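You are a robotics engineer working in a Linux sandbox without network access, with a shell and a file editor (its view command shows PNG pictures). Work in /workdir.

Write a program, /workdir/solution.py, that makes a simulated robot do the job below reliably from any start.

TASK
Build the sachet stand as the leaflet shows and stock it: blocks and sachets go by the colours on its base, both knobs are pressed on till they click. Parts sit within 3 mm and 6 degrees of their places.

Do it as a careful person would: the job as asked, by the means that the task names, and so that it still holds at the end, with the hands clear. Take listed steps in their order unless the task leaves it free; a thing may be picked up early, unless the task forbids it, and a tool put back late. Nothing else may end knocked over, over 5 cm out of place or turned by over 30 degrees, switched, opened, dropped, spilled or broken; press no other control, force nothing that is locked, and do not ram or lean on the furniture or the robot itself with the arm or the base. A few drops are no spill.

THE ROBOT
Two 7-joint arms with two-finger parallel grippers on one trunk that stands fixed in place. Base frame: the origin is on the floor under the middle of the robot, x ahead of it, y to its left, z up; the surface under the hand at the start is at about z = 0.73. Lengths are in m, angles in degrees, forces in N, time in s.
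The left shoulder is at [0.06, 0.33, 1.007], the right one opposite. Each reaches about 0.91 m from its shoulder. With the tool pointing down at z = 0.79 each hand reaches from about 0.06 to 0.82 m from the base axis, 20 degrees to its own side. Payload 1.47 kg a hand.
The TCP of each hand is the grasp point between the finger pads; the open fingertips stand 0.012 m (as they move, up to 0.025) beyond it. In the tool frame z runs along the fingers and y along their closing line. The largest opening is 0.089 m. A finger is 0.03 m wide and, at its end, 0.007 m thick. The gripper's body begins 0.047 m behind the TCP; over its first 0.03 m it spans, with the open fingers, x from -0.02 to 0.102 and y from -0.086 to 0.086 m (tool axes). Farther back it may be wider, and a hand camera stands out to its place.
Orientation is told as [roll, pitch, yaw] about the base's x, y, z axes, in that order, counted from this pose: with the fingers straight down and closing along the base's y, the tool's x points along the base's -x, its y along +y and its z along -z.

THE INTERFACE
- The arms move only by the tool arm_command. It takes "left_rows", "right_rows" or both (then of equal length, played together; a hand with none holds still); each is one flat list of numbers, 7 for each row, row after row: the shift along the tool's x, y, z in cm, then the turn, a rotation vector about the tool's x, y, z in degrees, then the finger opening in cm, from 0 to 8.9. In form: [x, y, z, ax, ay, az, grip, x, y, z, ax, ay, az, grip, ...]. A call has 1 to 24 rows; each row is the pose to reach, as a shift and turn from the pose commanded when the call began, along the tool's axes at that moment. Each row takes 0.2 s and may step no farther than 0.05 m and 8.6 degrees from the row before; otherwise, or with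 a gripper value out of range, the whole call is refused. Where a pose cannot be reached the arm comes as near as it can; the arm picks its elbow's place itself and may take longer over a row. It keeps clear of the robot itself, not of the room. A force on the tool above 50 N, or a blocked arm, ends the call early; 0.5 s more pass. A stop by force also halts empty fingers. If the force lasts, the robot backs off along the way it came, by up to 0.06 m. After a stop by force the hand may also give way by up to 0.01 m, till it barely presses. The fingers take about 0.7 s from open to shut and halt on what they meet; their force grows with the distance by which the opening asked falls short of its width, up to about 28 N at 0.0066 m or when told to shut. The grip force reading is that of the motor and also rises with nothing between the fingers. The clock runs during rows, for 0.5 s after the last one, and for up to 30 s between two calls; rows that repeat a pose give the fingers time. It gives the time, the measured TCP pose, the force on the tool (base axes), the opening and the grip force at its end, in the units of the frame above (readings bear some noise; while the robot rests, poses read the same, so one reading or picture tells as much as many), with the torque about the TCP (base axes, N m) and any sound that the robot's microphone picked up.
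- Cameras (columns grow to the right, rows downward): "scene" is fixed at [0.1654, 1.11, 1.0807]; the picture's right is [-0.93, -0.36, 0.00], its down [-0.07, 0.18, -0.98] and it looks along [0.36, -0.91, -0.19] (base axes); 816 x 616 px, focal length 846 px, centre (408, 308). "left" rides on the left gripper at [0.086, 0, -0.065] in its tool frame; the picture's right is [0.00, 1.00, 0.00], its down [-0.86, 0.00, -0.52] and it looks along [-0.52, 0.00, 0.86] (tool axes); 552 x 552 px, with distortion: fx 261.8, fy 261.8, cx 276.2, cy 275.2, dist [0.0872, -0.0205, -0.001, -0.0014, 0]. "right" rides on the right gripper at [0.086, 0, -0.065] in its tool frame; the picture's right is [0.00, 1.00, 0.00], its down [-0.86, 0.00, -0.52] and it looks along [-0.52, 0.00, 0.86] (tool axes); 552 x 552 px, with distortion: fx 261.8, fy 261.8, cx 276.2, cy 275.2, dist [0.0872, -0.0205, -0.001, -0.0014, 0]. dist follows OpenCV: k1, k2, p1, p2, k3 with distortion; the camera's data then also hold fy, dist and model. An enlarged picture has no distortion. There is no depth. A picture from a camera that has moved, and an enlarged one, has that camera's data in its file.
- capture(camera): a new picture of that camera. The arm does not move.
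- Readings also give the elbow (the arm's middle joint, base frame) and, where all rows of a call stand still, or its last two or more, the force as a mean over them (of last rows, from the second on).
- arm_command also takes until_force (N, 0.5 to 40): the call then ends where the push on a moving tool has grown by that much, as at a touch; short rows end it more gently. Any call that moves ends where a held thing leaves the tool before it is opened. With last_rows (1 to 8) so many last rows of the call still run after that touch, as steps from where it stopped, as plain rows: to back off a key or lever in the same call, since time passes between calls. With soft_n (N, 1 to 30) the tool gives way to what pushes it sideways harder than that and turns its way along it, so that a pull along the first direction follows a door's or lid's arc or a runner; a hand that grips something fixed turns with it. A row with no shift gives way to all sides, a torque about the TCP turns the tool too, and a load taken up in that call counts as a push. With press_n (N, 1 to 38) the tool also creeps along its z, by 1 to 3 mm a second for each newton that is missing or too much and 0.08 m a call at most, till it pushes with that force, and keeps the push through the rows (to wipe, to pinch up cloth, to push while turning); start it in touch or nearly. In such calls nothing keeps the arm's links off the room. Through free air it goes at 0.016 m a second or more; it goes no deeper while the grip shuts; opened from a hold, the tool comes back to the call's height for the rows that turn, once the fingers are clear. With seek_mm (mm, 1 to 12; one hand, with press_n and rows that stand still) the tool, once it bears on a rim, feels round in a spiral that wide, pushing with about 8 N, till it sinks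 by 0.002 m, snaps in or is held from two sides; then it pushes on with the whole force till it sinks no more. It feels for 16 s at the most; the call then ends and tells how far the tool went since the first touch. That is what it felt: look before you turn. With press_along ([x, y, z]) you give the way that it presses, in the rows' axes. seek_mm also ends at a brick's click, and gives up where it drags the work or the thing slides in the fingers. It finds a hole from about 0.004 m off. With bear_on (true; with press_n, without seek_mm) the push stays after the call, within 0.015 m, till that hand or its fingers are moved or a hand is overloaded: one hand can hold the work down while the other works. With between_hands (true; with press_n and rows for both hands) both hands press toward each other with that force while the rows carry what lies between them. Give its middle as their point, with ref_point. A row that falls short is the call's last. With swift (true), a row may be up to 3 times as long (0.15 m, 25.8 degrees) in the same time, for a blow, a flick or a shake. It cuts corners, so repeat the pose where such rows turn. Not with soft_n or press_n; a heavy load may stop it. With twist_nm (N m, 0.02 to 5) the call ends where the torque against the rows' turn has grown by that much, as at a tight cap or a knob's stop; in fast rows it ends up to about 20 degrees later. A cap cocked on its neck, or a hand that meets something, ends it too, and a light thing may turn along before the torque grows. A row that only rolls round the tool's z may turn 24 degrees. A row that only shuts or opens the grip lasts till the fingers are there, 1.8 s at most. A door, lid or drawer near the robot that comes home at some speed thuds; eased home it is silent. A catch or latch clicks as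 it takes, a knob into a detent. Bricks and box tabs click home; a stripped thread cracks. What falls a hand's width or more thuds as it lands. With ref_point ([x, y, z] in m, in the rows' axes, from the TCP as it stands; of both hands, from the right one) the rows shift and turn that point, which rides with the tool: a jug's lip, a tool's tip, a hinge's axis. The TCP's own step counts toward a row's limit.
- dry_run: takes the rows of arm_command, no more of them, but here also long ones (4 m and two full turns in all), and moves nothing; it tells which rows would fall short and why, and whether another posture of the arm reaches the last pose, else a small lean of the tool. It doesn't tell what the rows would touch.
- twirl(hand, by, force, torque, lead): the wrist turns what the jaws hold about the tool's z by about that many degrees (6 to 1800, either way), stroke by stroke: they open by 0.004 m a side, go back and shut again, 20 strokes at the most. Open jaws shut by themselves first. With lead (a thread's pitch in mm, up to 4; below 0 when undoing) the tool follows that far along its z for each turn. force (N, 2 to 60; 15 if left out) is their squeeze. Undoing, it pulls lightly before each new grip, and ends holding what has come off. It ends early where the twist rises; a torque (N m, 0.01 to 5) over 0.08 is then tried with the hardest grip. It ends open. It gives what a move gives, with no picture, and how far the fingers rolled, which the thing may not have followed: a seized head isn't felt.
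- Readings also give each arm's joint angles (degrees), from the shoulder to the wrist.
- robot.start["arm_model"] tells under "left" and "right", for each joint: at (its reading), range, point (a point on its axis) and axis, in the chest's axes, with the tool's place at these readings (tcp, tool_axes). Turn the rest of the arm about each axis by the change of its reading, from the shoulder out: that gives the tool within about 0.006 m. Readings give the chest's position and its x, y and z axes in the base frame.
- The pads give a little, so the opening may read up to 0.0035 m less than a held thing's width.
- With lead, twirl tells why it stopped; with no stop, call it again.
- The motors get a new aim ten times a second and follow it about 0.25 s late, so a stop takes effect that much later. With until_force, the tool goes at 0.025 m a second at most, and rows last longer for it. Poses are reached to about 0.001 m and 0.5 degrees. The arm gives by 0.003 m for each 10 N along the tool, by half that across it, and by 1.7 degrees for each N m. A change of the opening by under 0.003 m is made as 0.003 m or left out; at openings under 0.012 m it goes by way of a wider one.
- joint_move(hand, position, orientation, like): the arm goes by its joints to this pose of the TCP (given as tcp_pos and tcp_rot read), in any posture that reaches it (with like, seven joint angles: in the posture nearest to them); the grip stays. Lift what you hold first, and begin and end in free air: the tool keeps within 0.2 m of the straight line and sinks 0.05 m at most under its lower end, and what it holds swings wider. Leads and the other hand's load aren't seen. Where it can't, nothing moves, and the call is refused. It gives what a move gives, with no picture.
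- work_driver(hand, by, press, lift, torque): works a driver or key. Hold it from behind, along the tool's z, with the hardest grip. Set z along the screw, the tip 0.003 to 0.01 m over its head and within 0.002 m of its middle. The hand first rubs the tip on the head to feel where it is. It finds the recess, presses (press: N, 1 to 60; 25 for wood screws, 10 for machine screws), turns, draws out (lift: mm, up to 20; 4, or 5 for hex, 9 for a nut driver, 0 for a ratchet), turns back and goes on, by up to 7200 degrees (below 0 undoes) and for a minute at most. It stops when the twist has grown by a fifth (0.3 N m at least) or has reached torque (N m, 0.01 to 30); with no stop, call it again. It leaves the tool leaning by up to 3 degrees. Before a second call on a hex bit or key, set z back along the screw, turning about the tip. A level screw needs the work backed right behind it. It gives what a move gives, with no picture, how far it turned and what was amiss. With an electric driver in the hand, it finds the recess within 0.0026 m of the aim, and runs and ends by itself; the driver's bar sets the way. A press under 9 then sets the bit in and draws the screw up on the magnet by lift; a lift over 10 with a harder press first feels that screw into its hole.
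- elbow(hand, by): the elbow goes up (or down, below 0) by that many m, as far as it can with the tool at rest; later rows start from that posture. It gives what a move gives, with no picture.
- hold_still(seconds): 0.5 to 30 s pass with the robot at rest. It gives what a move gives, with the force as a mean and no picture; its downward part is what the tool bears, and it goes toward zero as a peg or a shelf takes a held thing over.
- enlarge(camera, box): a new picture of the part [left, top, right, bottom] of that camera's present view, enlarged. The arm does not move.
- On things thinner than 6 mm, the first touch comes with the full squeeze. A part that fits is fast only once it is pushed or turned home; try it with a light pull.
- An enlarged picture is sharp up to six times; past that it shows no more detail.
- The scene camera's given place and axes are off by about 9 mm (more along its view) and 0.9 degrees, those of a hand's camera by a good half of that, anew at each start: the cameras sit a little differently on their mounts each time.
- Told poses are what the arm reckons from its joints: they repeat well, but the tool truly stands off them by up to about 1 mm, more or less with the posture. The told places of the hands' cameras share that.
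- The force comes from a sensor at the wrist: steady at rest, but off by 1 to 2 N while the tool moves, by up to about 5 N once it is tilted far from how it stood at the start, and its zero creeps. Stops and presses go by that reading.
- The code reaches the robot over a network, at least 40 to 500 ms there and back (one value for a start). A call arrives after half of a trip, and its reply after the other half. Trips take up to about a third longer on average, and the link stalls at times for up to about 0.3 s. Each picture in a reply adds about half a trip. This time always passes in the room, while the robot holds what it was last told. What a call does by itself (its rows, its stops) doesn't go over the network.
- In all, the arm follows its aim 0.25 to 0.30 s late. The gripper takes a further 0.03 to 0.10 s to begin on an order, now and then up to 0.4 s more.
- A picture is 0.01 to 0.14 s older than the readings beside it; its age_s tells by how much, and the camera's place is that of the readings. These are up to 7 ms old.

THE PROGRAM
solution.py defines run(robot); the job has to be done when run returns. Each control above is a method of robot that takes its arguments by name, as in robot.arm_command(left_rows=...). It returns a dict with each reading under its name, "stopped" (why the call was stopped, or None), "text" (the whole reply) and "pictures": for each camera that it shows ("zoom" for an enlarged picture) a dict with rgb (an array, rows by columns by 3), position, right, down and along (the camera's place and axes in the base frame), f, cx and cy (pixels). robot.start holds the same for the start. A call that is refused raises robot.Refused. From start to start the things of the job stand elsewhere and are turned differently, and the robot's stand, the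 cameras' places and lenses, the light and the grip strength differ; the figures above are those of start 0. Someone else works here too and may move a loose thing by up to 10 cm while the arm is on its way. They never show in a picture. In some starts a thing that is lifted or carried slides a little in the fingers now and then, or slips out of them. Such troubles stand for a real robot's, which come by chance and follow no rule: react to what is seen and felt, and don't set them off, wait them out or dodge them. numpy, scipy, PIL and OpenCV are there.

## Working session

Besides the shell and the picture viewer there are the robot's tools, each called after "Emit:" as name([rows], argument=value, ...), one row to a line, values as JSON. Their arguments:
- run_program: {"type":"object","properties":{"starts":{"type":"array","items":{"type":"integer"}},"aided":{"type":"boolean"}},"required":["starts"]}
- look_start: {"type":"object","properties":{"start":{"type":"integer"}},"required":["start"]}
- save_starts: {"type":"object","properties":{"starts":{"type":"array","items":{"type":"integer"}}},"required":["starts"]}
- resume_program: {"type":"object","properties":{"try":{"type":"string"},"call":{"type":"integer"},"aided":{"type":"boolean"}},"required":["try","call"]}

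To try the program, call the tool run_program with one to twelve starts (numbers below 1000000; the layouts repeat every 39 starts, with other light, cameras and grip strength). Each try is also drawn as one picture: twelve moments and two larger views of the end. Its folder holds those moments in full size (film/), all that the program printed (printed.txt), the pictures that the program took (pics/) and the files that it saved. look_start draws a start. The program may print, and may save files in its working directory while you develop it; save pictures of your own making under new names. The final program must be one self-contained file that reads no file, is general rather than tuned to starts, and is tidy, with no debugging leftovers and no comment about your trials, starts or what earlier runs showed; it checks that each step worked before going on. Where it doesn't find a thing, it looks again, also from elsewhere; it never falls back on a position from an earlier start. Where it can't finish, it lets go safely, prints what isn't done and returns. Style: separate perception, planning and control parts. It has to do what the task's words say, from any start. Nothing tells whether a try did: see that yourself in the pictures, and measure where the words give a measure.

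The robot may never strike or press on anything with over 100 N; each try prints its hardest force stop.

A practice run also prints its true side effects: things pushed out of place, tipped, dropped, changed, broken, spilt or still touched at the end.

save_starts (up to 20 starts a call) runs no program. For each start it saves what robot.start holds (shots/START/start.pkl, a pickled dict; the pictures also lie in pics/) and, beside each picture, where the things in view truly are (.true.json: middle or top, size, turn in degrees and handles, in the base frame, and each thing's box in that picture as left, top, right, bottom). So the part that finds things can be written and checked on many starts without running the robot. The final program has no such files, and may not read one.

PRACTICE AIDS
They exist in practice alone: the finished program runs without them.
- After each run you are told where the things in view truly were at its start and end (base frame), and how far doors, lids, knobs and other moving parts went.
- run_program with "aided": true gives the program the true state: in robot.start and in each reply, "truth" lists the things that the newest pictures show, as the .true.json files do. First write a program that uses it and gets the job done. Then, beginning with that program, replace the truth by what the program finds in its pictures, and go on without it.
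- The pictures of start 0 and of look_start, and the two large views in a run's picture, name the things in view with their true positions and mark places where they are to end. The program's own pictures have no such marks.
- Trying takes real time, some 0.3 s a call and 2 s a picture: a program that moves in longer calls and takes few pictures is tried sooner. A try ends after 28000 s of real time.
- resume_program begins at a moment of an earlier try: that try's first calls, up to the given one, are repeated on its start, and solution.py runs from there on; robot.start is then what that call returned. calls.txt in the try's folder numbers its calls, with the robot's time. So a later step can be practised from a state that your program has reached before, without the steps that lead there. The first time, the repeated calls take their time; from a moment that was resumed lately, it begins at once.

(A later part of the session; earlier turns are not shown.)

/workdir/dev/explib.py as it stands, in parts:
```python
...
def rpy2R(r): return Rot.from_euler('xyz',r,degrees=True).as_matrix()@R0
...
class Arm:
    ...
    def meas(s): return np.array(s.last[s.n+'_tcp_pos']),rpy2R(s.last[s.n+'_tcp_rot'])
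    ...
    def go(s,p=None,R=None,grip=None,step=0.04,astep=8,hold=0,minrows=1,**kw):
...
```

View /workdir/tmp/m.png

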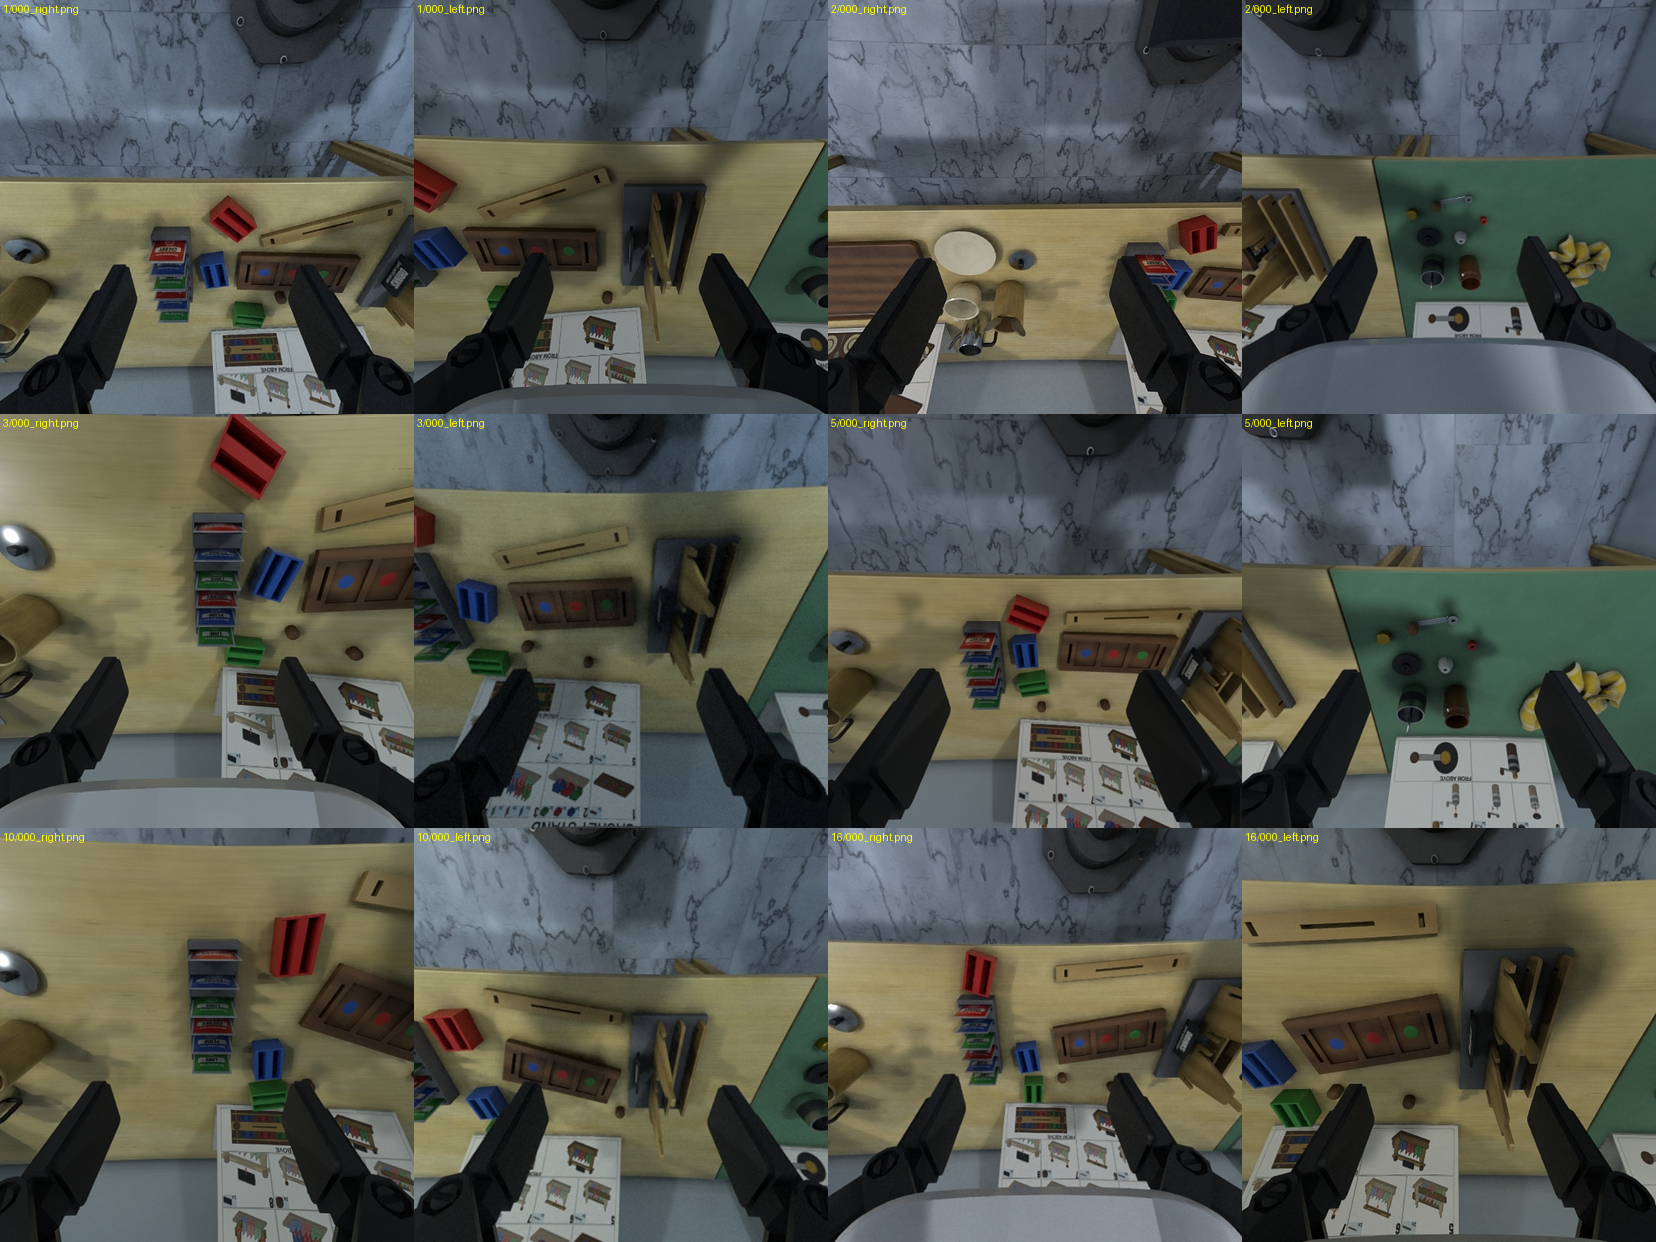

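View /workdir/tmp/m2.png

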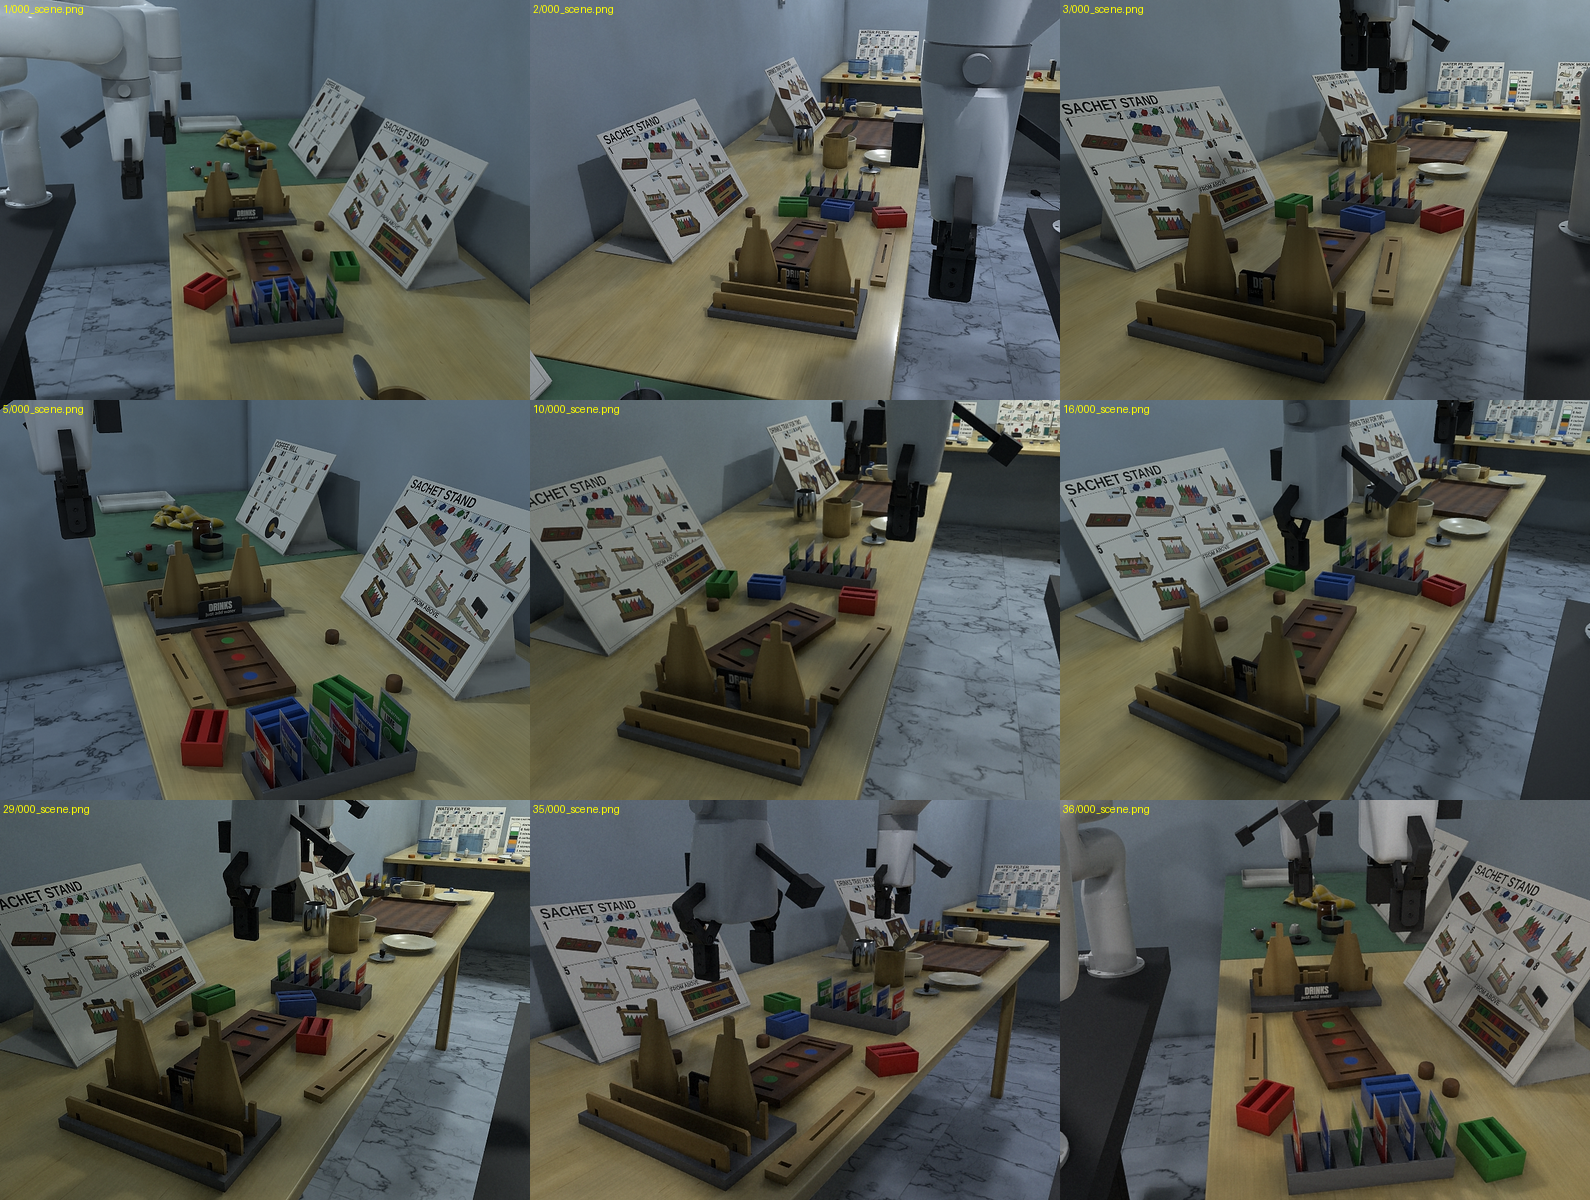

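```bash
cd /workdir; cat > show2.py <<'E'
import json,pickle,sys
sys.path.insert(0,'dev')
from explib import *
np.set_printoptions(suppress=True,linewidth=200)
for s in range(39):
    d=pickle.load(open(f'shots/{s}/start.pkl','rb'))
    o=f'{s:2d} '
    for h in ('left','right'):
        p=np.array(d[h+'_tcp_pos']);R=rpy2R(d[h+'_tcp_rot']);c=d['pictures'][h]
        al=R.T@c['along']; ri=R.T@c['right']
        o+=f"{h[0]} {p.round(2)} {d[h+'_tcp_rot'][2]:.0f} cam{(R.T@(c['position']-p)).round(3)} tilt {np.degrees(np.arctan2(-al[0],al[2])):.0f} r{ri.round(2)} f{c['f']:.0f} {c['rgb'].shape[:2]} k{c.get('dist',[0])[0]:.2f} | "
    c=d['pictures']['scene']
    print(o, c['position'].round(2), c['f'],c['rgb'].shape[:2],'dist' in c, d['chest position'])
t=json.load(open(f'shots/7/pics/000_scene.true.json'))['things']
for s in range(39):
    t=json.load(open(f'shots/{s}/pics/000_scene.true.json'))['things']
    sg=[th for th in t if 'sign' in th['name']][0]['centre']
    print(s,[(th['name'][:2],round(th['centre'][0]-sg[0],3),round(th['centre'][1]-sg[1],3),th['tilt']) for th in sorted(t,key=lambda th:th['centre'][0]) if th['name'].endswith(' sachet')], set(tuple(th['size']) for th in t)==set(tuple(th['size']) for th in json.load(open(f'shots/0/pics/000_scene.true.json'))['things']))
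E
python3 show2.py
```

```text
 0 l [0.48 0.22 1.  ] 0 cam[ 0.086  0.001 -0.064] tilt 31 r[-0.  1. -0.] f262 (552, 552) k0.09 | r [ 0.59 -0.28  0.98] 0 cam[ 0.086 -0.    -0.066] tilt 31 r[ 0.  1. -0.] f262 (552, 552) k0.09 |  [0.17 1.11 1.08] 846.2 (616, 816) False [-0.0001, 0.0, 1.0068]
 1 l [0.46 0.07 0.99] 0 cam[ 0.087  0.    -0.064] tilt 31 r[-0.  1. -0.] f262 (552, 552) k0.09 | r [ 0.39 -0.31  1.  ] -0 cam[ 0.086  0.    -0.066] tilt 31 r[ 0.  1. -0.] f262 (552, 552) k0.09 |  [ 0.45 -1.22  1.31] 846.2 (616, 816) False [-0.0, -0.0003, 1.007]
 2 l [0.4  0.54 1.06] 0 cam[ 0.086 -0.001 -0.063] tilt 31 r[ 0.  1. -0.] f262 (552, 552) k0.09 | r [ 0.29 -0.66  1.05] 0 cam[ 0.086  0.    -0.065] tilt 31 r[0. 1. 0.] f262 (552, 552) k0.09 |  [0.42 0.99 1.29] 846.2 (616, 816) False [-0.0, 0.0001, 1.0069]
 3 l [0.39 0.05 1.06] 0 cam[ 0.087 -0.    -0.064] tilt 31 r[-0.  1. -0.] f262 (552, 552) k0.09 | r [ 0.46 -0.35  1.  ] 0 cam[ 0.087  0.001 -0.065] tilt 31 r[-0.  1. -0.] f262 (552, 552) k0.09 |  [0.18 0.7  1.07] 802.1 (616, 816) False [0.0002, 0.0, 1.0071]
 4 l [0.43 0.16 1.02] 0 cam[ 0.086  0.001 -0.064] tilt 31 r[-0.  1. -0.] f262 (552, 552) k0.09 | r [ 0.44 -0.31  1.  ] 0 cam[ 0.086 -0.    -0.066] tilt 31 r[ 0.  1. -0.] f262 (552, 552) k0.09 |  [0.37 0.73 1.1 ] 797.3 (616, 816) False [-0.0001, -0.0001, 1.007]
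 5 l [0.48 0.63 1.  ] 0 cam[ 0.087  0.001 -0.064] tilt 31 r[-0.  1.  0.] f262 (552, 552) k0.09 | r [ 0.44 -0.22  1.05] 0 cam[ 0.086  0.    -0.066] tilt 31 r[-0.  1.  0.] f262 (552, 552) k0.09 |  [ 0.43 -0.78  1.18] 818.7 (616, 816) False [0.0001, 0.0001, 1.0069]
 6 l [0.43 0.17 1.  ] 0 cam[ 0.087  0.    -0.064] tilt 31 r[0. 1. 0.] f262 (552, 552) k0.09 | r [ 0.44 -0.13  1.05] 0 cam[ 0.086  0.    -0.066] tilt 31 r[0. 1. 0.] f262 (552, 552) k0.09 |  [ 0.21 -1.04  1.29] 846.2 (616, 816) False [0.0002, -0.0001, 1.0071]
 7 l [0.43 0.18 1.  ] 0 cam[ 0.085  0.    -0.063] tilt 31 r[-0.  1. -0.] f262 (552, 552) k0.09 | r [ 0.41 -0.21  1.07] 0 cam[ 0.086 -0.    -0.065] tilt 31 r[-0.  1. -0.] f262 (552, 552) k0.09 |  [0.44 0.79 1.25] 715.4 (616, 816) False [0.0002, -0.0001, 1.0071]
 8 l [0.42 0.2  1.04] 0 cam[ 0.086  0.001 -0.064] tilt 31 r[-0.  1.  0.] f262 (552, 552) k0.09 | r [ 0.44 -0.14  1.02] 0 cam[ 0.086 -0.    -0.066] tilt 31 r[-0.  1.  0.] f262 (552, 552) k0.09 |  [0.2  0.81 1.12] 776.5 (616, 816) False [-0.0002, 0.0001, 1.0071]
 9 l [0.45 0.11 1.01] 0 cam[ 0.086 -0.001 -0.064] tilt 31 r[ 0.  1. -0.] f262 (552, 552) k0.09 | r [ 0.38 -0.26  1.06] 0 cam[ 0.087 -0.    -0.065] tilt 31 r[ 0.  1. -0.] f262 (552, 552) k0.09 |  [ 0.4  -0.88  1.19] 836.9 (616, 816) False [0.0001, 0.0001, 1.0068]
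10 l [0.44 0.15 1.03] 0 cam[ 0.086 -0.001 -0.064] tilt 31 r[-0.  1. -0.] f262 (552, 552) k0.09 | r [ 0.6 -0.3  1. ] 0 cam[ 0.087 -0.    -0.066] tilt 31 r[ 0.  1. -0.] f262 (552, 552) k0.09 |  [0.37 0.72 1.19] 744.5 (616, 816) False [0.0, -0.0, 1.0071]
11 l [0.39 0.25 1.06] 0 cam[ 0.086 -0.    -0.064] tilt 31 r[-0.  1.  0.] f262 (552, 552) k0.09 | r [ 0.51 -0.14  0.97] 0 cam[ 0.087 -0.001 -0.066] tilt 31 r[0. 1. 0.] f262 (552, 552) k0.09 |  [0.05 0.68 1.14] 768.5 (616, 816) False [-0.0, 0.0, 1.0068]
12 l [0.44 0.14 1.05] 0 cam[ 0.087 -0.001 -0.064] tilt 31 r[0. 1. 0.] f262 (552, 552) k0.09 | r [ 0.42 -0.25  1.04] -0 cam[ 0.087  0.    -0.065] tilt 31 r[0. 1. 0.] f262 (552, 552) k0.09 |  [0.38 0.8  1.04] 846.2 (616, 816) False [0.0001, -0.0, 1.007]
13 l [0.44 0.15 1.01] 0 cam[ 0.086  0.001 -0.063] tilt 31 r[-0.  1.  0.] f262 (552, 552) k0.09 | r [ 0.42 -0.18  1.05] 0 cam[ 0.086 -0.    -0.066] tilt 31 r[-0.  1.  0.] f262 (552, 552) k0.09 |  [0.35 0.79 1.11] 774.6 (616, 816) False [0.0002, -0.0, 1.007]
14 l [0.38 0.1  1.07] 0 cam[ 0.087 -0.001 -0.064] tilt 31 r[0. 1. 0.] f262 (552, 552) k0.09 | r [ 0.41 -0.21  1.03] 0 cam[ 0.086  0.001 -0.066] tilt 31 r[-0.  1.  0.] f262 (552, 552) k0.09 |  [0.12 0.67 1.21] 754.9 (616, 816) False [0.0002, -0.0, 1.0071]
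15 l [0.46 0.04 0.99] 0 cam[ 0.086 -0.001 -0.064] tilt 31 r[-0.  1. -0.] f262 (552, 552) k0.09 | r [ 0.48 -0.34  0.99] 0 cam[ 0.087  0.    -0.066] tilt 31 r[-0.  1.  0.] f262 (552, 552) k0.09 |  [0.03 0.91 1.18] 846.2 (616, 816) False [0.0, 0.0, 1.0071]
16 l [0.46 0.05 0.97] 0 cam[ 0.087 -0.    -0.064] tilt 31 r[-0.  1. -0.] f262 (552, 552) k0.09 | r [ 0.38 -0.26  1.08] 0 cam[ 0.087  0.001 -0.066] tilt 31 r[-0.  1. -0.] f262 (552, 552) k0.09 |  [0.16 0.57 1.2 ] 742.4 (616, 816) False [-0.0001, -0.0001, 1.0069]
17 l [0.45 0.11 1.  ] 0 cam[ 0.086  0.    -0.064] tilt 31 r[-0.  1. -0.] f262 (552, 552) k0.09 | r [ 0.41 -0.22  1.03] 0 cam[ 0.086 -0.001 -0.065] tilt 31 r[-0.  1. -0.] f262 (552, 552) k0.09 |  [0.1  0.95 1.38] 846.2 (616, 816) False [0.0001, -0.0, 1.0069]
18 l [0.43 0.17 1.05] 0 cam[ 0.087 -0.    -0.064] tilt 31 r[0. 1. 0.] f262 (552, 552) k0.09 | r [ 0.41 -0.21  1.03] 0 cam[ 0.086  0.001 -0.064] tilt 31 r[0. 1. 0.] f262 (552, 552) k0.09 |  [0.21 0.76 1.12] 813.6 (616, 816) False [0.0001, 0.0, 1.0068]
19 l [0.45 0.09 1.05] 0 cam[ 0.088 -0.001 -0.063] tilt 31 r[ 0.  1. -0.] f262 (552, 552) k0.09 | r [ 0.48 -0.28  0.98] 0 cam[ 0.086  0.001 -0.066] tilt 31 r[ 0.  1. -0.] f262 (552, 552) k0.09 |  [ 0.05 -0.61  1.2 ] 775.3 (616, 816) False [0.0002, 0.0, 1.007]
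20 l [0.42 0.19 1.04] 0 cam[ 0.086 -0.001 -0.063] tilt 31 r[ 0.  1. -0.] f262 (552, 552) k0.09 | r [ 0.43 -0.18  1.02] 0 cam[ 0.086 -0.    -0.066] tilt 31 r[ 0.  1. -0.] f262 (552, 552) k0.09 |  [ 0.4  -0.78  1.1 ] 753.2 (616, 816) False [0.0002, 0.0001, 1.0072]
21 l [0.55 0.15 0.97] 0 cam[ 0.086  0.001 -0.063] tilt 31 r[ 0.  1. -0.] f262 (552, 552) k0.09 | r [ 0.39 -0.25  1.07] 0 cam[ 0.086 -0.    -0.066] tilt 31 r[ 0.  1. -0.] f262 (552, 552) k0.09 |  [ 0.35 -1.12  1.33] 846.2 (616, 816) False [-0.0, 0.0001, 1.007]
22 l [0.39 0.07 1.06] 0 cam[ 0.087 -0.    -0.064] tilt 31 r[-0.  1.  0.] f262 (552, 552) k0.09 | r [ 0.4  -0.23  1.07] 0 cam[ 0.086  0.001 -0.065] tilt 31 r[-0.  1.  0.] f262 (552, 552) k0.09 |  [0.38 0.73 1.15] 776.6 (616, 816) False [0.0001, -0.0001, 1.0069]
23 l [0.56 0.24 1.  ] -0 cam[ 0.086  0.001 -0.064] tilt 31 r[0. 1. 0.] f262 (552, 552) k0.09 | r [ 0.54 -0.3   1.  ] -0 cam[ 0.086 -0.    -0.065] tilt 31 r[0. 1. 0.] f262 (552, 552) k0.09 |  [0.28 0.74 1.17] 753.1 (616, 816) False [-0.0001, 0.0, 1.007]
24 l [0.42 0.19 1.01] 0 cam[ 0.086 -0.001 -0.064] tilt 31 r[ 0.  1. -0.] f262 (552, 552) k0.09 | r [ 0.38 -0.08  1.06] -0 cam[ 0.087  0.    -0.065] tilt 31 r[ 0.  1. -0.] f262 (552, 552) k0.09 |  [-0.    0.69  1.21] 835.6 (616, 816) False [-0.0, -0.0001, 1.0069]
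25 l [0.45 0.12 1.  ] 0 cam[ 0.086 -0.001 -0.064] tilt 31 r[-0.  1.  0.] f262 (552, 552) k0.09 | r [ 0.4  -0.23  1.06] 0 cam[ 0.087 -0.    -0.066] tilt 31 r[ 0.  1. -0.] f262 (552, 552) k0.09 |  [0.12 0.59 1.24] 752.9 (616, 816) False [0.0001, -0.0001, 1.007]
26 l [0.43 0.17 1.05] 0 cam[ 0.087 -0.001 -0.064] tilt 31 r[-0.  1.  0.] f262 (552, 552) k0.09 | r [ 0.43 -0.17  1.08] 0 cam[ 0.086 -0.    -0.066] tilt 31 r[-0.  1. -0.] f262 (552, 552) k0.09 |  [0.04 1.   1.33] 846.2 (616, 816) False [0.0, -0.0002, 1.0069]
27 l [0.49 0.22 0.98] 0 cam[ 0.085 -0.    -0.064] tilt 31 r[ 0.  1. -0.] f262 (552, 552) k0.09 | r [ 0.58 -0.29  1.  ] 0 cam[ 0.087 -0.    -0.066] tilt 31 r[ 0.  1. -0.] f262 (552, 552) k0.09 |  [-0.02  0.92  1.31] 846.2 (616, 816) False [-0.0, -0.0, 1.0069]
28 l [0.45 0.11 1.03] 0 cam[ 0.087  0.    -0.064] tilt 31 r[0. 1. 0.] f262 (552, 552) k0.09 | r [ 0.5  -0.25  1.01] 0 cam[ 0.086  0.    -0.065] tilt 31 r[-0.  1.  0.] f262 (552, 552) k0.09 |  [-0.04  0.96  1.09] 846.2 (616, 816) False [0.0, -0.0, 1.007]
29 l [0.46 0.08 1.  ] 0 cam[ 0.087  0.001 -0.064] tilt 31 r[-0.  1.  0.] f262 (552, 552) k0.09 | r [ 0.57 -0.34  1.03] -0 cam[ 0.086 -0.    -0.066] tilt 31 r[-0.  1.  0.] f262 (552, 552) k0.09 |  [0.15 0.65 1.16] 813.6 (616, 816) False [-0.0001, -0.0001, 1.0071]
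30 l [0.47 0.16 0.98] 0 cam[ 0.086 -0.001 -0.063] tilt 31 r[-0.  1.  0.] f262 (552, 552) k0.09 | r [ 0.42 -0.2   1.04] 0 cam[ 0.087 -0.    -0.066] tilt 31 r[0. 1. 0.] f262 (552, 552) k0.09 |  [ 0.23 -0.76  1.21] 771.7 (616, 816) False [-0.0001, -0.0001, 1.0071]
31 l [0.43 0.16 1.05] 0 cam[ 0.086  0.    -0.064] tilt 31 r[-0.  1. -0.] f262 (552, 552) k0.09 | r [ 0.39 -0.25  1.08] 0 cam[ 0.086 -0.    -0.065] tilt 31 r[-0.  1. -0.] f262 (552, 552) k0.09 |  [0.17 0.63 1.18] 755.1 (616, 816) False [0.0, -0.0, 1.007]
32 l [0.43 0.16 1.06] 0 cam[ 0.086  0.001 -0.064] tilt 31 r[-0.  1.  0.] f262 (552, 552) k0.09 | r [ 0.57 -0.26  0.97] 0 cam[ 0.087 -0.    -0.066] tilt 31 r[0. 1. 0.] f262 (552, 552) k0.09 |  [0.21 1.04 1.31] 846.2 (616, 816) False [-0.0, -0.0001, 1.007]
33 l [0.43 0.17 1.03] 0 cam[ 0.087 -0.    -0.063] tilt 31 r[0. 1. 0.] f262 (552, 552) k0.09 | r [ 0.45 -0.67  1.02] 0 cam[ 0.086  0.001 -0.066] tilt 31 r[0. 1. 0.] f262 (552, 552) k0.09 |  [-0.2   1.25  1.57] 846.2 (616, 816) False [0.0, -0.0, 1.0069]
34 l [0.49 0.12 0.99] 0 cam[ 0.086 -0.001 -0.063] tilt 31 r[ 0.  1. -0.] f262 (552, 552) k0.09 | r [ 0.38 -0.33  1.08] 0 cam[ 0.087 -0.    -0.066] tilt 31 r[0. 1. 0.] f262 (552, 552) k0.09 |  [ 0.08 -1.12  1.29] 846.2 (616, 816) False [-0.0001, 0.0002, 1.007]
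35 l [0.5  0.18 0.97] -0 cam[ 0.086  0.001 -0.064] tilt 31 r[ 0.  1. -0.] f262 (552, 552) k0.09 | r [ 0.53 -0.34  0.98] 0 cam[ 0.086  0.    -0.065] tilt 31 r[-0.  1. -0.] f262 (552, 552) k0.09 |  [0.14 0.62 1.08] 778.8 (616, 816) False [-0.0, -0.0001, 1.0069]
36 l [0.46 0.04 0.99] 0 cam[ 0.085 -0.    -0.063] tilt 31 r[-0.  1.  0.] f262 (552, 552) k0.09 | r [ 0.51 -0.4   1.07] 0 cam[ 0.091 -0.    -0.063] tilt 31 r[ 0.  1. -0.] f262 (552, 552) k0.09 |  [ 0.37 -0.9   1.2 ] 843.7 (616, 816) False [0.0, -0.0001, 1.0071]
37 l [0.41 0.21 1.03] 0 cam[ 0.086 -0.001 -0.064] tilt 31 r[-0.  1. -0.] f262 (552, 552) k0.09 | r [ 0.44 -0.13  1.06] 0 cam[ 0.086  0.    -0.066] tilt 31 r[-0.  1.  0.] f262 (552, 552) k0.09 |  [0.1  0.76 1.19] 809.0 (616, 816) False [-0.0, 0.0001, 1.007]
38 l [0.45 0.1  1.02] 0 cam[ 0.087  0.001 -0.064] tilt 31 r[ 0.  1. -0.] f262 (552, 552) k0.09 | r [ 0.33 -0.62  1.02] 0 cam[ 0.086  0.    -0.065] tilt 31 r[ 0.  1. -0.] f262 (552, 552) k0.09 |  [0.24 1.02 1.42] 846.2 (616, 816) False [-0.0001, -0.0002, 1.007]
0 [('ch', -0.086, -0.469, 2), ('pl', -0.052, -0.469, 2), ('li', -0.015, -0.469, 2), ('ch', 0.016, -0.469, 2), ('pl', 0.05, -0.469, 2), ('li', 0.087, -0.469, 2)] True
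1 [('ch', -0.086, -0.469, 2), ('pl', -0.052, -0.469, 2), ('li', -0.015, -0.469, 2), ('ch', 0.016, -0.469, 2), ('pl', 0.05, -0.469, 2), ('li', 0.087, -0.469, 2)] True
2 [('ch', -0.086, -0.469, 2), ('pl', -0.052, -0.469, 2), ('li', -0.015, -0.469, 2), ('ch', 0.016, -0.469, 2), ('pl', 0.05, -0.469, 2), ('li', 0.087, -0.469, 2)] True
3 [('ch', -0.086, -0.469, 2), ('pl', -0.052, -0.469, 2), ('li', -0.015, -0.469, 2), ('ch', 0.016, -0.469, 2), ('pl', 0.05, -0.469, 2), ('li', 0.087, -0.469, 2)] True
4 [('ch', -0.086, -0.469, 2), ('pl', -0.052, -0.469, 2), ('li', -0.015, -0.469, 2), ('ch', 0.016, -0.469, 2), ('pl', 0.05, -0.469, 2), ('li', 0.087, -0.469, 2)] True
5 [('ch', -0.086, -0.469, 2), ('pl', -0.052, -0.469, 2), ('li', -0.015, -0.469, 2), ('ch', 0.016, -0.469, 2), ('pl', 0.05, -0.469, 2), ('li', 0.087, -0.469, 2)] True
6 [('ch', -0.086, -0.469, 2), ('pl', -0.052, -0.469, 2), ('li', -0.016, -0.469, 2), ('ch', 0.016, -0.469, 2), ('pl', 0.05, -0.469, 2), ('li', 0.086, -0.469, 2)] True
7 [('ch', -0.086, -0.469, 2), ('pl', -0.052, -0.469, 2), ('li', -0.015, -0.469, 2), ('ch', 0.016, -0.469, 2), ('pl', 0.05, -0.469, 2), ('li', 0.087, -0.469, 2)] True
8 [('ch', -0.086, -0.469, 2), ('pl', -0.052, -0.469, 2), ('li', -0.015, -0.469, 2), ('ch', 0.016, -0.469, 2), ('pl', 0.05, -0.469, 2), ('li', 0.087, -0.469, 2)] True
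9 [('ch', -0.086, -0.469, 2), ('pl', -0.052, -0.469, 2), ('li', -0.015, -0.469, 2), ('ch', 0.016, -0.469, 2), ('pl', 0.05, -0.469, 2), ('li', 0.087, -0.469, 2)] True
10 [('ch', -0.086, -0.469, 2), ('pl', -0.052, -0.469, 2), ('li', -0.015, -0.469, 2), ('ch', 0.016, -0.469, 2), ('pl', 0.05, -0.469, 2), ('li', 0.087, -0.469, 2)] True
11 [('ch', -0.086, -0.469, 2), ('pl', -0.052, -0.469, 2), ('li', -0.016, -0.469, 2), ('ch', 0.016, -0.469, 2), ('pl', 0.05, -0.469, 2), ('li', 0.086, -0.469, 2)] True
12 [('ch', -0.086, -0.469, 2), ('pl', -0.052, -0.469, 2), ('li', -0.015, -0.469, 2), ('ch', 0.016, -0.469, 2), ('pl', 0.05, -0.469, 2), ('li', 0.087, -0.469, 2)] True
13 [('ch', -0.086, -0.469, 2), ('pl', -0.052, -0.469, 2), ('li', -0.015, -0.469, 2), ('ch', 0.016, -0.469, 2), ('pl', 0.05, -0.469, 2), ('li', 0.087, -0.469, 2)] True
14 [('ch', -0.086, -0.469, 2), ('pl', -0.052, -0.469, 2), ('li', -0.015, -0.469, 2), ('ch', 0.016, -0.469, 2), ('pl', 0.05, -0.469, 2), ('li', 0.087, -0.469, 2)] True
15 [('ch', -0.086, -0.469, 2), ('pl', -0.052, -0.469, 2), ('li', -0.015, -0.469, 2), ('ch', 0.016, -0.469, 2), ('pl', 0.05, -0.469, 2), ('li', 0.087, -0.469, 2)] True
16 [('ch', -0.086, -0.469, 2), ('pl', -0.052, -0.469, 2), ('li', -0.015, -0.469, 2), ('ch', 0.016, -0.469, 2), ('pl', 0.05, -0.469, 2), ('li', 0.087, -0.469, 2)] True
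17 [('ch', -0.086, -0.469, 2), ('pl', -0.052, -0.469, 2), ('li', -0.015, -0.469, 2), ('ch', 0.016, -0.469, 2), ('pl', 0.05, -0.469, 2), ('li', 0.087, -0.469, 2)] True
18 [('ch', -0.086, -0.469, 2), ('pl', -0.052, -0.469, 2), ('li', -0.015, -0.469, 2), ('ch', 0.016, -0.469, 2), ('pl', 0.05, -0.469, 2), ('li', 0.087, -0.469, 2)] True
19 [('ch', -0.086, -0.469, 2), ('pl', -0.052, -0.469, 2), ('li', -0.015, -0.469, 2), ('ch', 0.016, -0.469, 2), ('pl', 0.05, -0.469, 2), ('li', 0.087, -0.469, 2)] True
20 [('ch', -0.086, -0.469, 2), ('pl', -0.052, -0.469, 2), ('li', -0.015, -0.469, 2), ('ch', 0.016, -0.469, 2), ('pl', 0.05, -0.469, 2), ('li', 0.087, -0.469, 2)] True
21 [('ch', -0.086, -0.469, 2), ('pl', -0.052, -0.469, 2), ('li', -0.015, -0.469, 2), ('ch', 0.016, -0.469, 2), ('pl', 0.05, -0.469, 2), ('li', 0.087, -0.469, 2)] True
22 [('ch', -0.086, -0.469, 2), ('pl', -0.052, -0.469, 2), ('li', -0.015, -0.469, 2), ('ch', 0.016, -0.469, 2), ('pl', 0.05, -0.469, 2), ('li', 0.087, -0.469, 2)] True
23 [('ch', -0.086, -0.469, 2), ('pl', -0.052, -0.469, 2), ('li', -0.016, -0.469, 2), ('ch', 0.016, -0.469, 2), ('pl', 0.05, -0.469, 2), ('li', 0.086, -0.469, 2)] True
24 [('ch', -0.086, -0.469, 2), ('pl', -0.052, -0.469, 2), ('li', -0.016, -0.469, 2), ('ch', 0.016, -0.469, 2), ('pl', 0.05, -0.469, 2), ('li', 0.086, -0.469, 2)] True
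25 [('ch', -0.086, -0.469, 2), ('pl', -0.052, -0.469, 2), ('li', -0.015, -0.469, 2), ('ch', 0.016, -0.469, 2), ('pl', 0.05, -0.469, 2), ('li', 0.087, -0.469, 2)] True
26 [('ch', -0.086, -0.469, 2), ('pl', -0.052, -0.469, 2), ('li', -0.015, -0.469, 2), ('ch', 0.016, -0.469, 2), ('pl', 0.05, -0.469, 2), ('li', 0.087, -0.469, 2)] True
27 [('ch', -0.086, -0.469, 2), ('pl', -0.052, -0.469, 2), ('li', -0.015, -0.469, 2), ('ch', 0.016, -0.469, 2), ('pl', 0.05, -0.469, 2), ('li', 0.087, -0.469, 2)] True
28 [('ch', -0.086, -0.469, 2), ('pl', -0.052, -0.469, 2), ('li', -0.015, -0.469, 2), ('ch', 0.016, -0.469, 2), ('pl', 0.05, -0.469, 2), ('li', 0.087, -0.469, 2)] True
29 [('ch', -0.086, -0.469, 2), ('pl', -0.052, -0.469, 2), ('li', -0.016, -0.469, 2), ('ch', 0.016, -0.469, 2), ('pl', 0.05, -0.469, 2), ('li', 0.086, -0.469, 2)] True
30 [('ch', -0.086, -0.469, 2), ('pl', -0.052, -0.469, 2), ('li', -0.015, -0.469, 2), ('ch', 0.016, -0.469, 2), ('pl', 0.05, -0.469, 2), ('li', 0.087, -0.469, 2)] True
31 [('ch', -0.086, -0.469, 2), ('pl', -0.052, -0.469, 2), ('li', -0.015, -0.469, 2), ('ch', 0.016, -0.469, 2), ('pl', 0.05, -0.469, 2), ('li', 0.087, -0.469, 2)] True
32 [('ch', -0.086, -0.469, 2), ('pl', -0.052, -0.469, 2), ('li', -0.015, -0.469, 2), ('ch', 0.016, -0.469, 2), ('pl', 0.05, -0.469, 2), ('li', 0.087, -0.469, 2)] True
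33 [('ch', -0.086, -0.469, 2), ('pl', -0.052, -0.469, 2), ('li', -0.015, -0.469, 2), ('ch', 0.016, -0.469, 2), ('pl', 0.05, -0.469, 2), ('li', 0.087, -0.469, 2)] True
34 [('ch', -0.086, -0.469, 2), ('pl', -0.052, -0.469, 2), ('li', -0.015, -0.469, 2), ('ch', 0.016, -0.469, 2), ('pl', 0.05, -0.469, 2), ('li', 0.087, -0.469, 2)] True
35 [('ch', -0.086, -0.469, 2), ('pl', -0.052, -0.469, 2), ('li', -0.016, -0.469, 2), ('ch', 0.016, -0.469, 2), ('pl', 0.05, -0.469, 2), ('li', 0.086, -0.469, 2)] True
36 [('ch', -0.086, -0.469, 2), ('pl', -0.052, -0.469, 2), ('li', -0.015, -0.469, 2), ('ch', 0.016, -0.469, 2), ('pl', 0.05, -0.469, 2), ('li', 0.087, -0.469, 2)] True
37 [('ch', -0.086, -0.469, 2), ('pl', -0.052, -0.469, 2), ('li', -0.015, -0.469, 2), ('ch', 0.016, -0.469, 2), ('pl', 0.05, -0.469, 2), ('li', 0.087, -0.469, 2)] True
38 [('ch', -0.086, -0.469, 2), ('pl', -0.052, -0.469, 2), ('li', -0.015, -0.469, 2), ('ch', 0.016, -0.469, 2), ('pl', 0.05, -0.469, 2), ('li', 0.087, -0.469, 2)] True
```

```bash
cd /workdir; cat >> dev/explib.py <<'E'
LOG=[]
CAM=np.array([0.086,0,-0.065])
def shot(robot,arm,tag,pts=None,half=None,box=None):
    """full picture, or enlarged about world points"""
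    if pts is None and box is None:
        r=robot.capture(camera=arm.n); pic=r['pictures'][arm.n]
    else:
        if box is None:
            p,R=arm.meas()
            c=p+R@CAM; ax=np.array([[0,1,0],[-.856,0,-.517],[-.517,0,.856]])@R.T
            q=(np.atleast_2d(pts)-c)@ax.T; n=q[:,:2]/q[:,2:]; r2=(n**2).sum(1,keepdims=True)
            uv=n*(1+.0872*r2-.0205*r2**2)*261.8+276
            lo,hi=uv.min(0)-8,uv.max(0)+8
            if half: lo,hi=(lo+hi)/2-half,(lo+hi)/2+half
            box=[int(np.clip(v,0,552)) for v in (*lo,*hi)]
        r=robot.enlarge(camera=arm.n,box=box); pic=r['pictures']['zoom']
    LOG.append(dict(tag=tag,hand=arm.n,pic=pic,box=box,read={k:v for k,v in arm.last.items() if k not in('pictures','text')}))
    return pic
def aim(target,dist,rpy,off=0):
    """tcp position such that the camera sees target 'off' degrees above its axis"""
    R=rpy2R(rpy); a=np.radians(31.1-off)
    d=R@np.array([-np.sin(a),0,np.cos(a)])
    return np.array(target)-d*dist-R@CAM
def save(): pickle.dump(LOG,open('log.pkl','wb'))
E
cat > dev/e2.py <<'E'
def run(robot):
    L=Arm(robot,'left');Rr=Arm(robot,'right')
    Rr.go([0.45,-0.45,1.02])
    B=np.array([0.587,0.039,0.746])
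    corners=B+np.array([[.07,.135,0],[.07,-.135,0],[-.07,.135,0],[-.07,-.135,0]])
    for A in (L,Rr):
        for rpy,d,off in [([0,0,0],.31,15),([0,0,45],.31,15),([0,0,90] if A is L else [0,0,-90],.31,15),([0,0,-45],.31,15),([0,0,-90] if A is L else [0,0,90],.31,15),([0,-20,0],.35,15),([15,0,0],.32,20),([-15,0,0],.32,20),([0,15,0],.29,20)]:
            p=aim(B,d,rpy,off); 
            A.go(p,rpy,hold=2)
            print(A.last['text'].split('\n')[7 if A is L else 15], [l for l in A.last['text'].split('\n') if 'allow' in l])
            shot(robot,A,'base'); shot(robot,A,'basez',corners)
        if A is L:
            A.go([0.45,0.35,1.05],[0,0,0])
    save()
E
cat dev/explib.py dev/e2.py > solution.py
```

```text
(no output)
```

Emit:
run_program(starts=[0])

```text
start 0: the program ran to its end; ended at 56 s after 56 calls; force stops 0; side effects: none; picture: runs/005_start0/film.png
truly, at the start (base frame, m): stand base middle [0.587, 0.039, 0.738], turned -83.0 degrees; end board middle [0.527, 0.272, 0.816], turned 0.0 degrees; side rail middle [0.595, 0.348, 0.755], turned 0.0 degrees; end board middle [0.663, 0.272, 0.816], turned 0.0 degrees; side rail middle [0.595, 0.31, 0.755], turned 0.0 degrees; top bar middle [0.459, 0.063, 0.736], turned -82.0 degrees; drinks sign middle [0.595, 0.234, 0.758], turned 0.0 degrees; sachet block middle [0.716, -0.056, 0.748], turned 6.0 degrees; lime sachet middle [0.58, -0.235, 0.775], turned -90.0 degrees; lime sachet middle [0.682, -0.235, 0.775], turned -90.0 degrees; sachet block middle [0.455, -0.145, 0.748], turned -12.0 degrees; cherry sachet middle [0.509, -0.235, 0.775], turned -90.0 degrees; cherry sachet middle [0.611, -0.235, 0.775], turned -90.0 degrees; sachet block middle [0.644,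 -0.151, 0.748], turned -3.0 degrees; plum sachet middle [0.543, -0.235, 0.775], turned -90.0 degrees; plum sachet middle [0.645, -0.235, 0.775], turned -90.0 degrees
truly, at the end (base frame, m): stand base middle [0.587, 0.039, 0.738], turned -83.0 degrees; end board middle [0.527, 0.272, 0.816], turned 0.0 degrees; side rail middle [0.595, 0.348, 0.755], turned 0.0 degrees; end board middle [0.663, 0.272, 0.816], turned 0.0 degrees; side rail middle [0.595, 0.31, 0.755], turned 0.0 degrees; top bar middle [0.459, 0.063, 0.736], turned -82.0 degrees; drinks sign middle [0.595, 0.234, 0.758], turned 0.0 degrees; sachet block middle [0.716, -0.056, 0.748], turned 6.0 degrees; lime sachet middle [0.58, -0.235, 0.775], turned -90.0 degrees; lime sachet middle [0.682, -0.235, 0.775], turned -90.0 degrees; sachet block middle [0.455, -0.145, 0.748], turned -12.0 degrees; cherry sachet middle [0.509, -0.235, 0.775], turned -90.0 degrees; cherry sachet middle [0.611, -0.235, 0.775], turned -90.0 degrees; sachet block middle [0.644, -0.151, 0.748], turned -3.0 degrees; plum sachet middle [0.543, -0.235, 0.775], turned -90.0 degrees; plum sachet middle [0.645, -0.235, 0.775], turned -90.0 degrees
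s allow a turn about the tool's z of: [80.0, -290.0]"]
left t 28.5 cmd [0.45 0.35 1.05] [-0.  0.  0.] got [0.2315, 0.2427, 0.9666] [-8.6, -11.3, 29.9] F [0.3, 0.7, 0.2] w 0.0888 0.2 pics [] real 0.7
right t 32.1 cmd [0.587  0.039  0.9788] [0. 0. 0.] got [0.5868, 0.0385, 0.9788] [0.0, 0.0, 0.0] F [0.0, 0.3, -0.2] w 0.0888 0.0 pics [] real 0.9
right_grip_width: 0.0888 ["right joints allow a turn about the tool's z of: [320.0, -50.0]"]
right t 34.6 cmd [0.587  0.039  0.9788] [ 0.  0. 45.] got [0.5866, 0.0391, 0.9789] [0.1, -0.1, 45.1] F [-0.2, 0.2, -0.2] w 0.0888 0.1 pics [] real 0.6
right_grip_width: 0.0888 ["right joints allow a turn about the tool's z of: [360.0, -10.0]"]
right t 39.4 cmd [0.587  0.039  0.9788] [  0.   0. -90.] got [0.5872, 0.0385, 0.9787] [-0.1, 0.0, -89.9] F [0.0, -0.1, -0.2] w 0.0888 0.0 pics [] real 1.0
right_grip_width: 0.0888 ["right joints allow a turn about the tool's z of: [230.0, -140.0]"]
right t 41.9 cmd [0.587  0.039  0.9788] [  0.   0. -45.] got [0.5867, 0.039, 0.9789] [0.1, 0.0, -45.0] F [-0.1, -0.2, -0.4] w 0.0888 0.0 pics [] real 0.6
right_grip_width: 0.0888 ["right joints allow a turn about the tool's z of: [270.0, -100.0]"]
right t 45.8 cmd [0.587  0.039  0.9788] [ 0.  0. 90.] got [0.5874, 0.0381, 0.9788] [-0.1, 0.0, 58.3] F [0.2, -0.3, -0.2] w 0.0888 0.1 pics [] real 1.1
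right_joint angles: [0.5, 74.7, 105.1, 59.2, -84.1, 110.6, -175.5] ["right joints allow a turn about the tool's z of: [350.0, 0.0]"]
right t 49.5 cmd [0.4838 0.039  0.9971] [ -0. -20.   0.] got [0.4991, 0.0926, 0.9974] [-0.1, -20.2, -32.0] F [0.2, 0.4, -0.1] w 0.0888 0.1 pics [] real 0.9
right_grip_width: 0.0888 ["right joints allow a turn about the tool's z of: [240.0, -100.0]"]
right t 51.7 cmd [ 0.6114 -0.0254  0.9865] [15.  0.  0.] got [0.5738, -0.0294, 0.9862] [15.3, -0.2, -32.0] F [0.0, -0.2, -0.1] w 0.0888 0.1 pics [] real 0.5
right_grip_width: 0.0888 ["right joints allow a turn about the tool's z of: [290.0, -90.0]"]
right t 53.5 cmd [0.6114 0.1034 0.9865] [-15.   0.   0.] got [0.6149, 0.0377, 0.9871] [-3.6, 0.1, -32.0] F [-0.2, 0.1, -0.3] w 0.0888 0.0 pics [] real 0.5
right_joint angles: [20.0, 69.6, 94.4, 25.6, -85.4, 113.7, -100.9] ["right joints allow a turn about the tool's z of: [280.0, -70.0]"]
right t 55.5 cmd [0.673  0.039  0.9503] [ 0. 15.  0.] got [0.6377, -0.0421, 0.9384] [11.9, 14.6, -28.8] F [-0.4, -0.2, -0.2] w 0.0888 0.0 pics [] real 0.5
right_grip_width: 0.0888 ["right joints allow a turn about the tool's z of: [300.0, -80.0]"]
```

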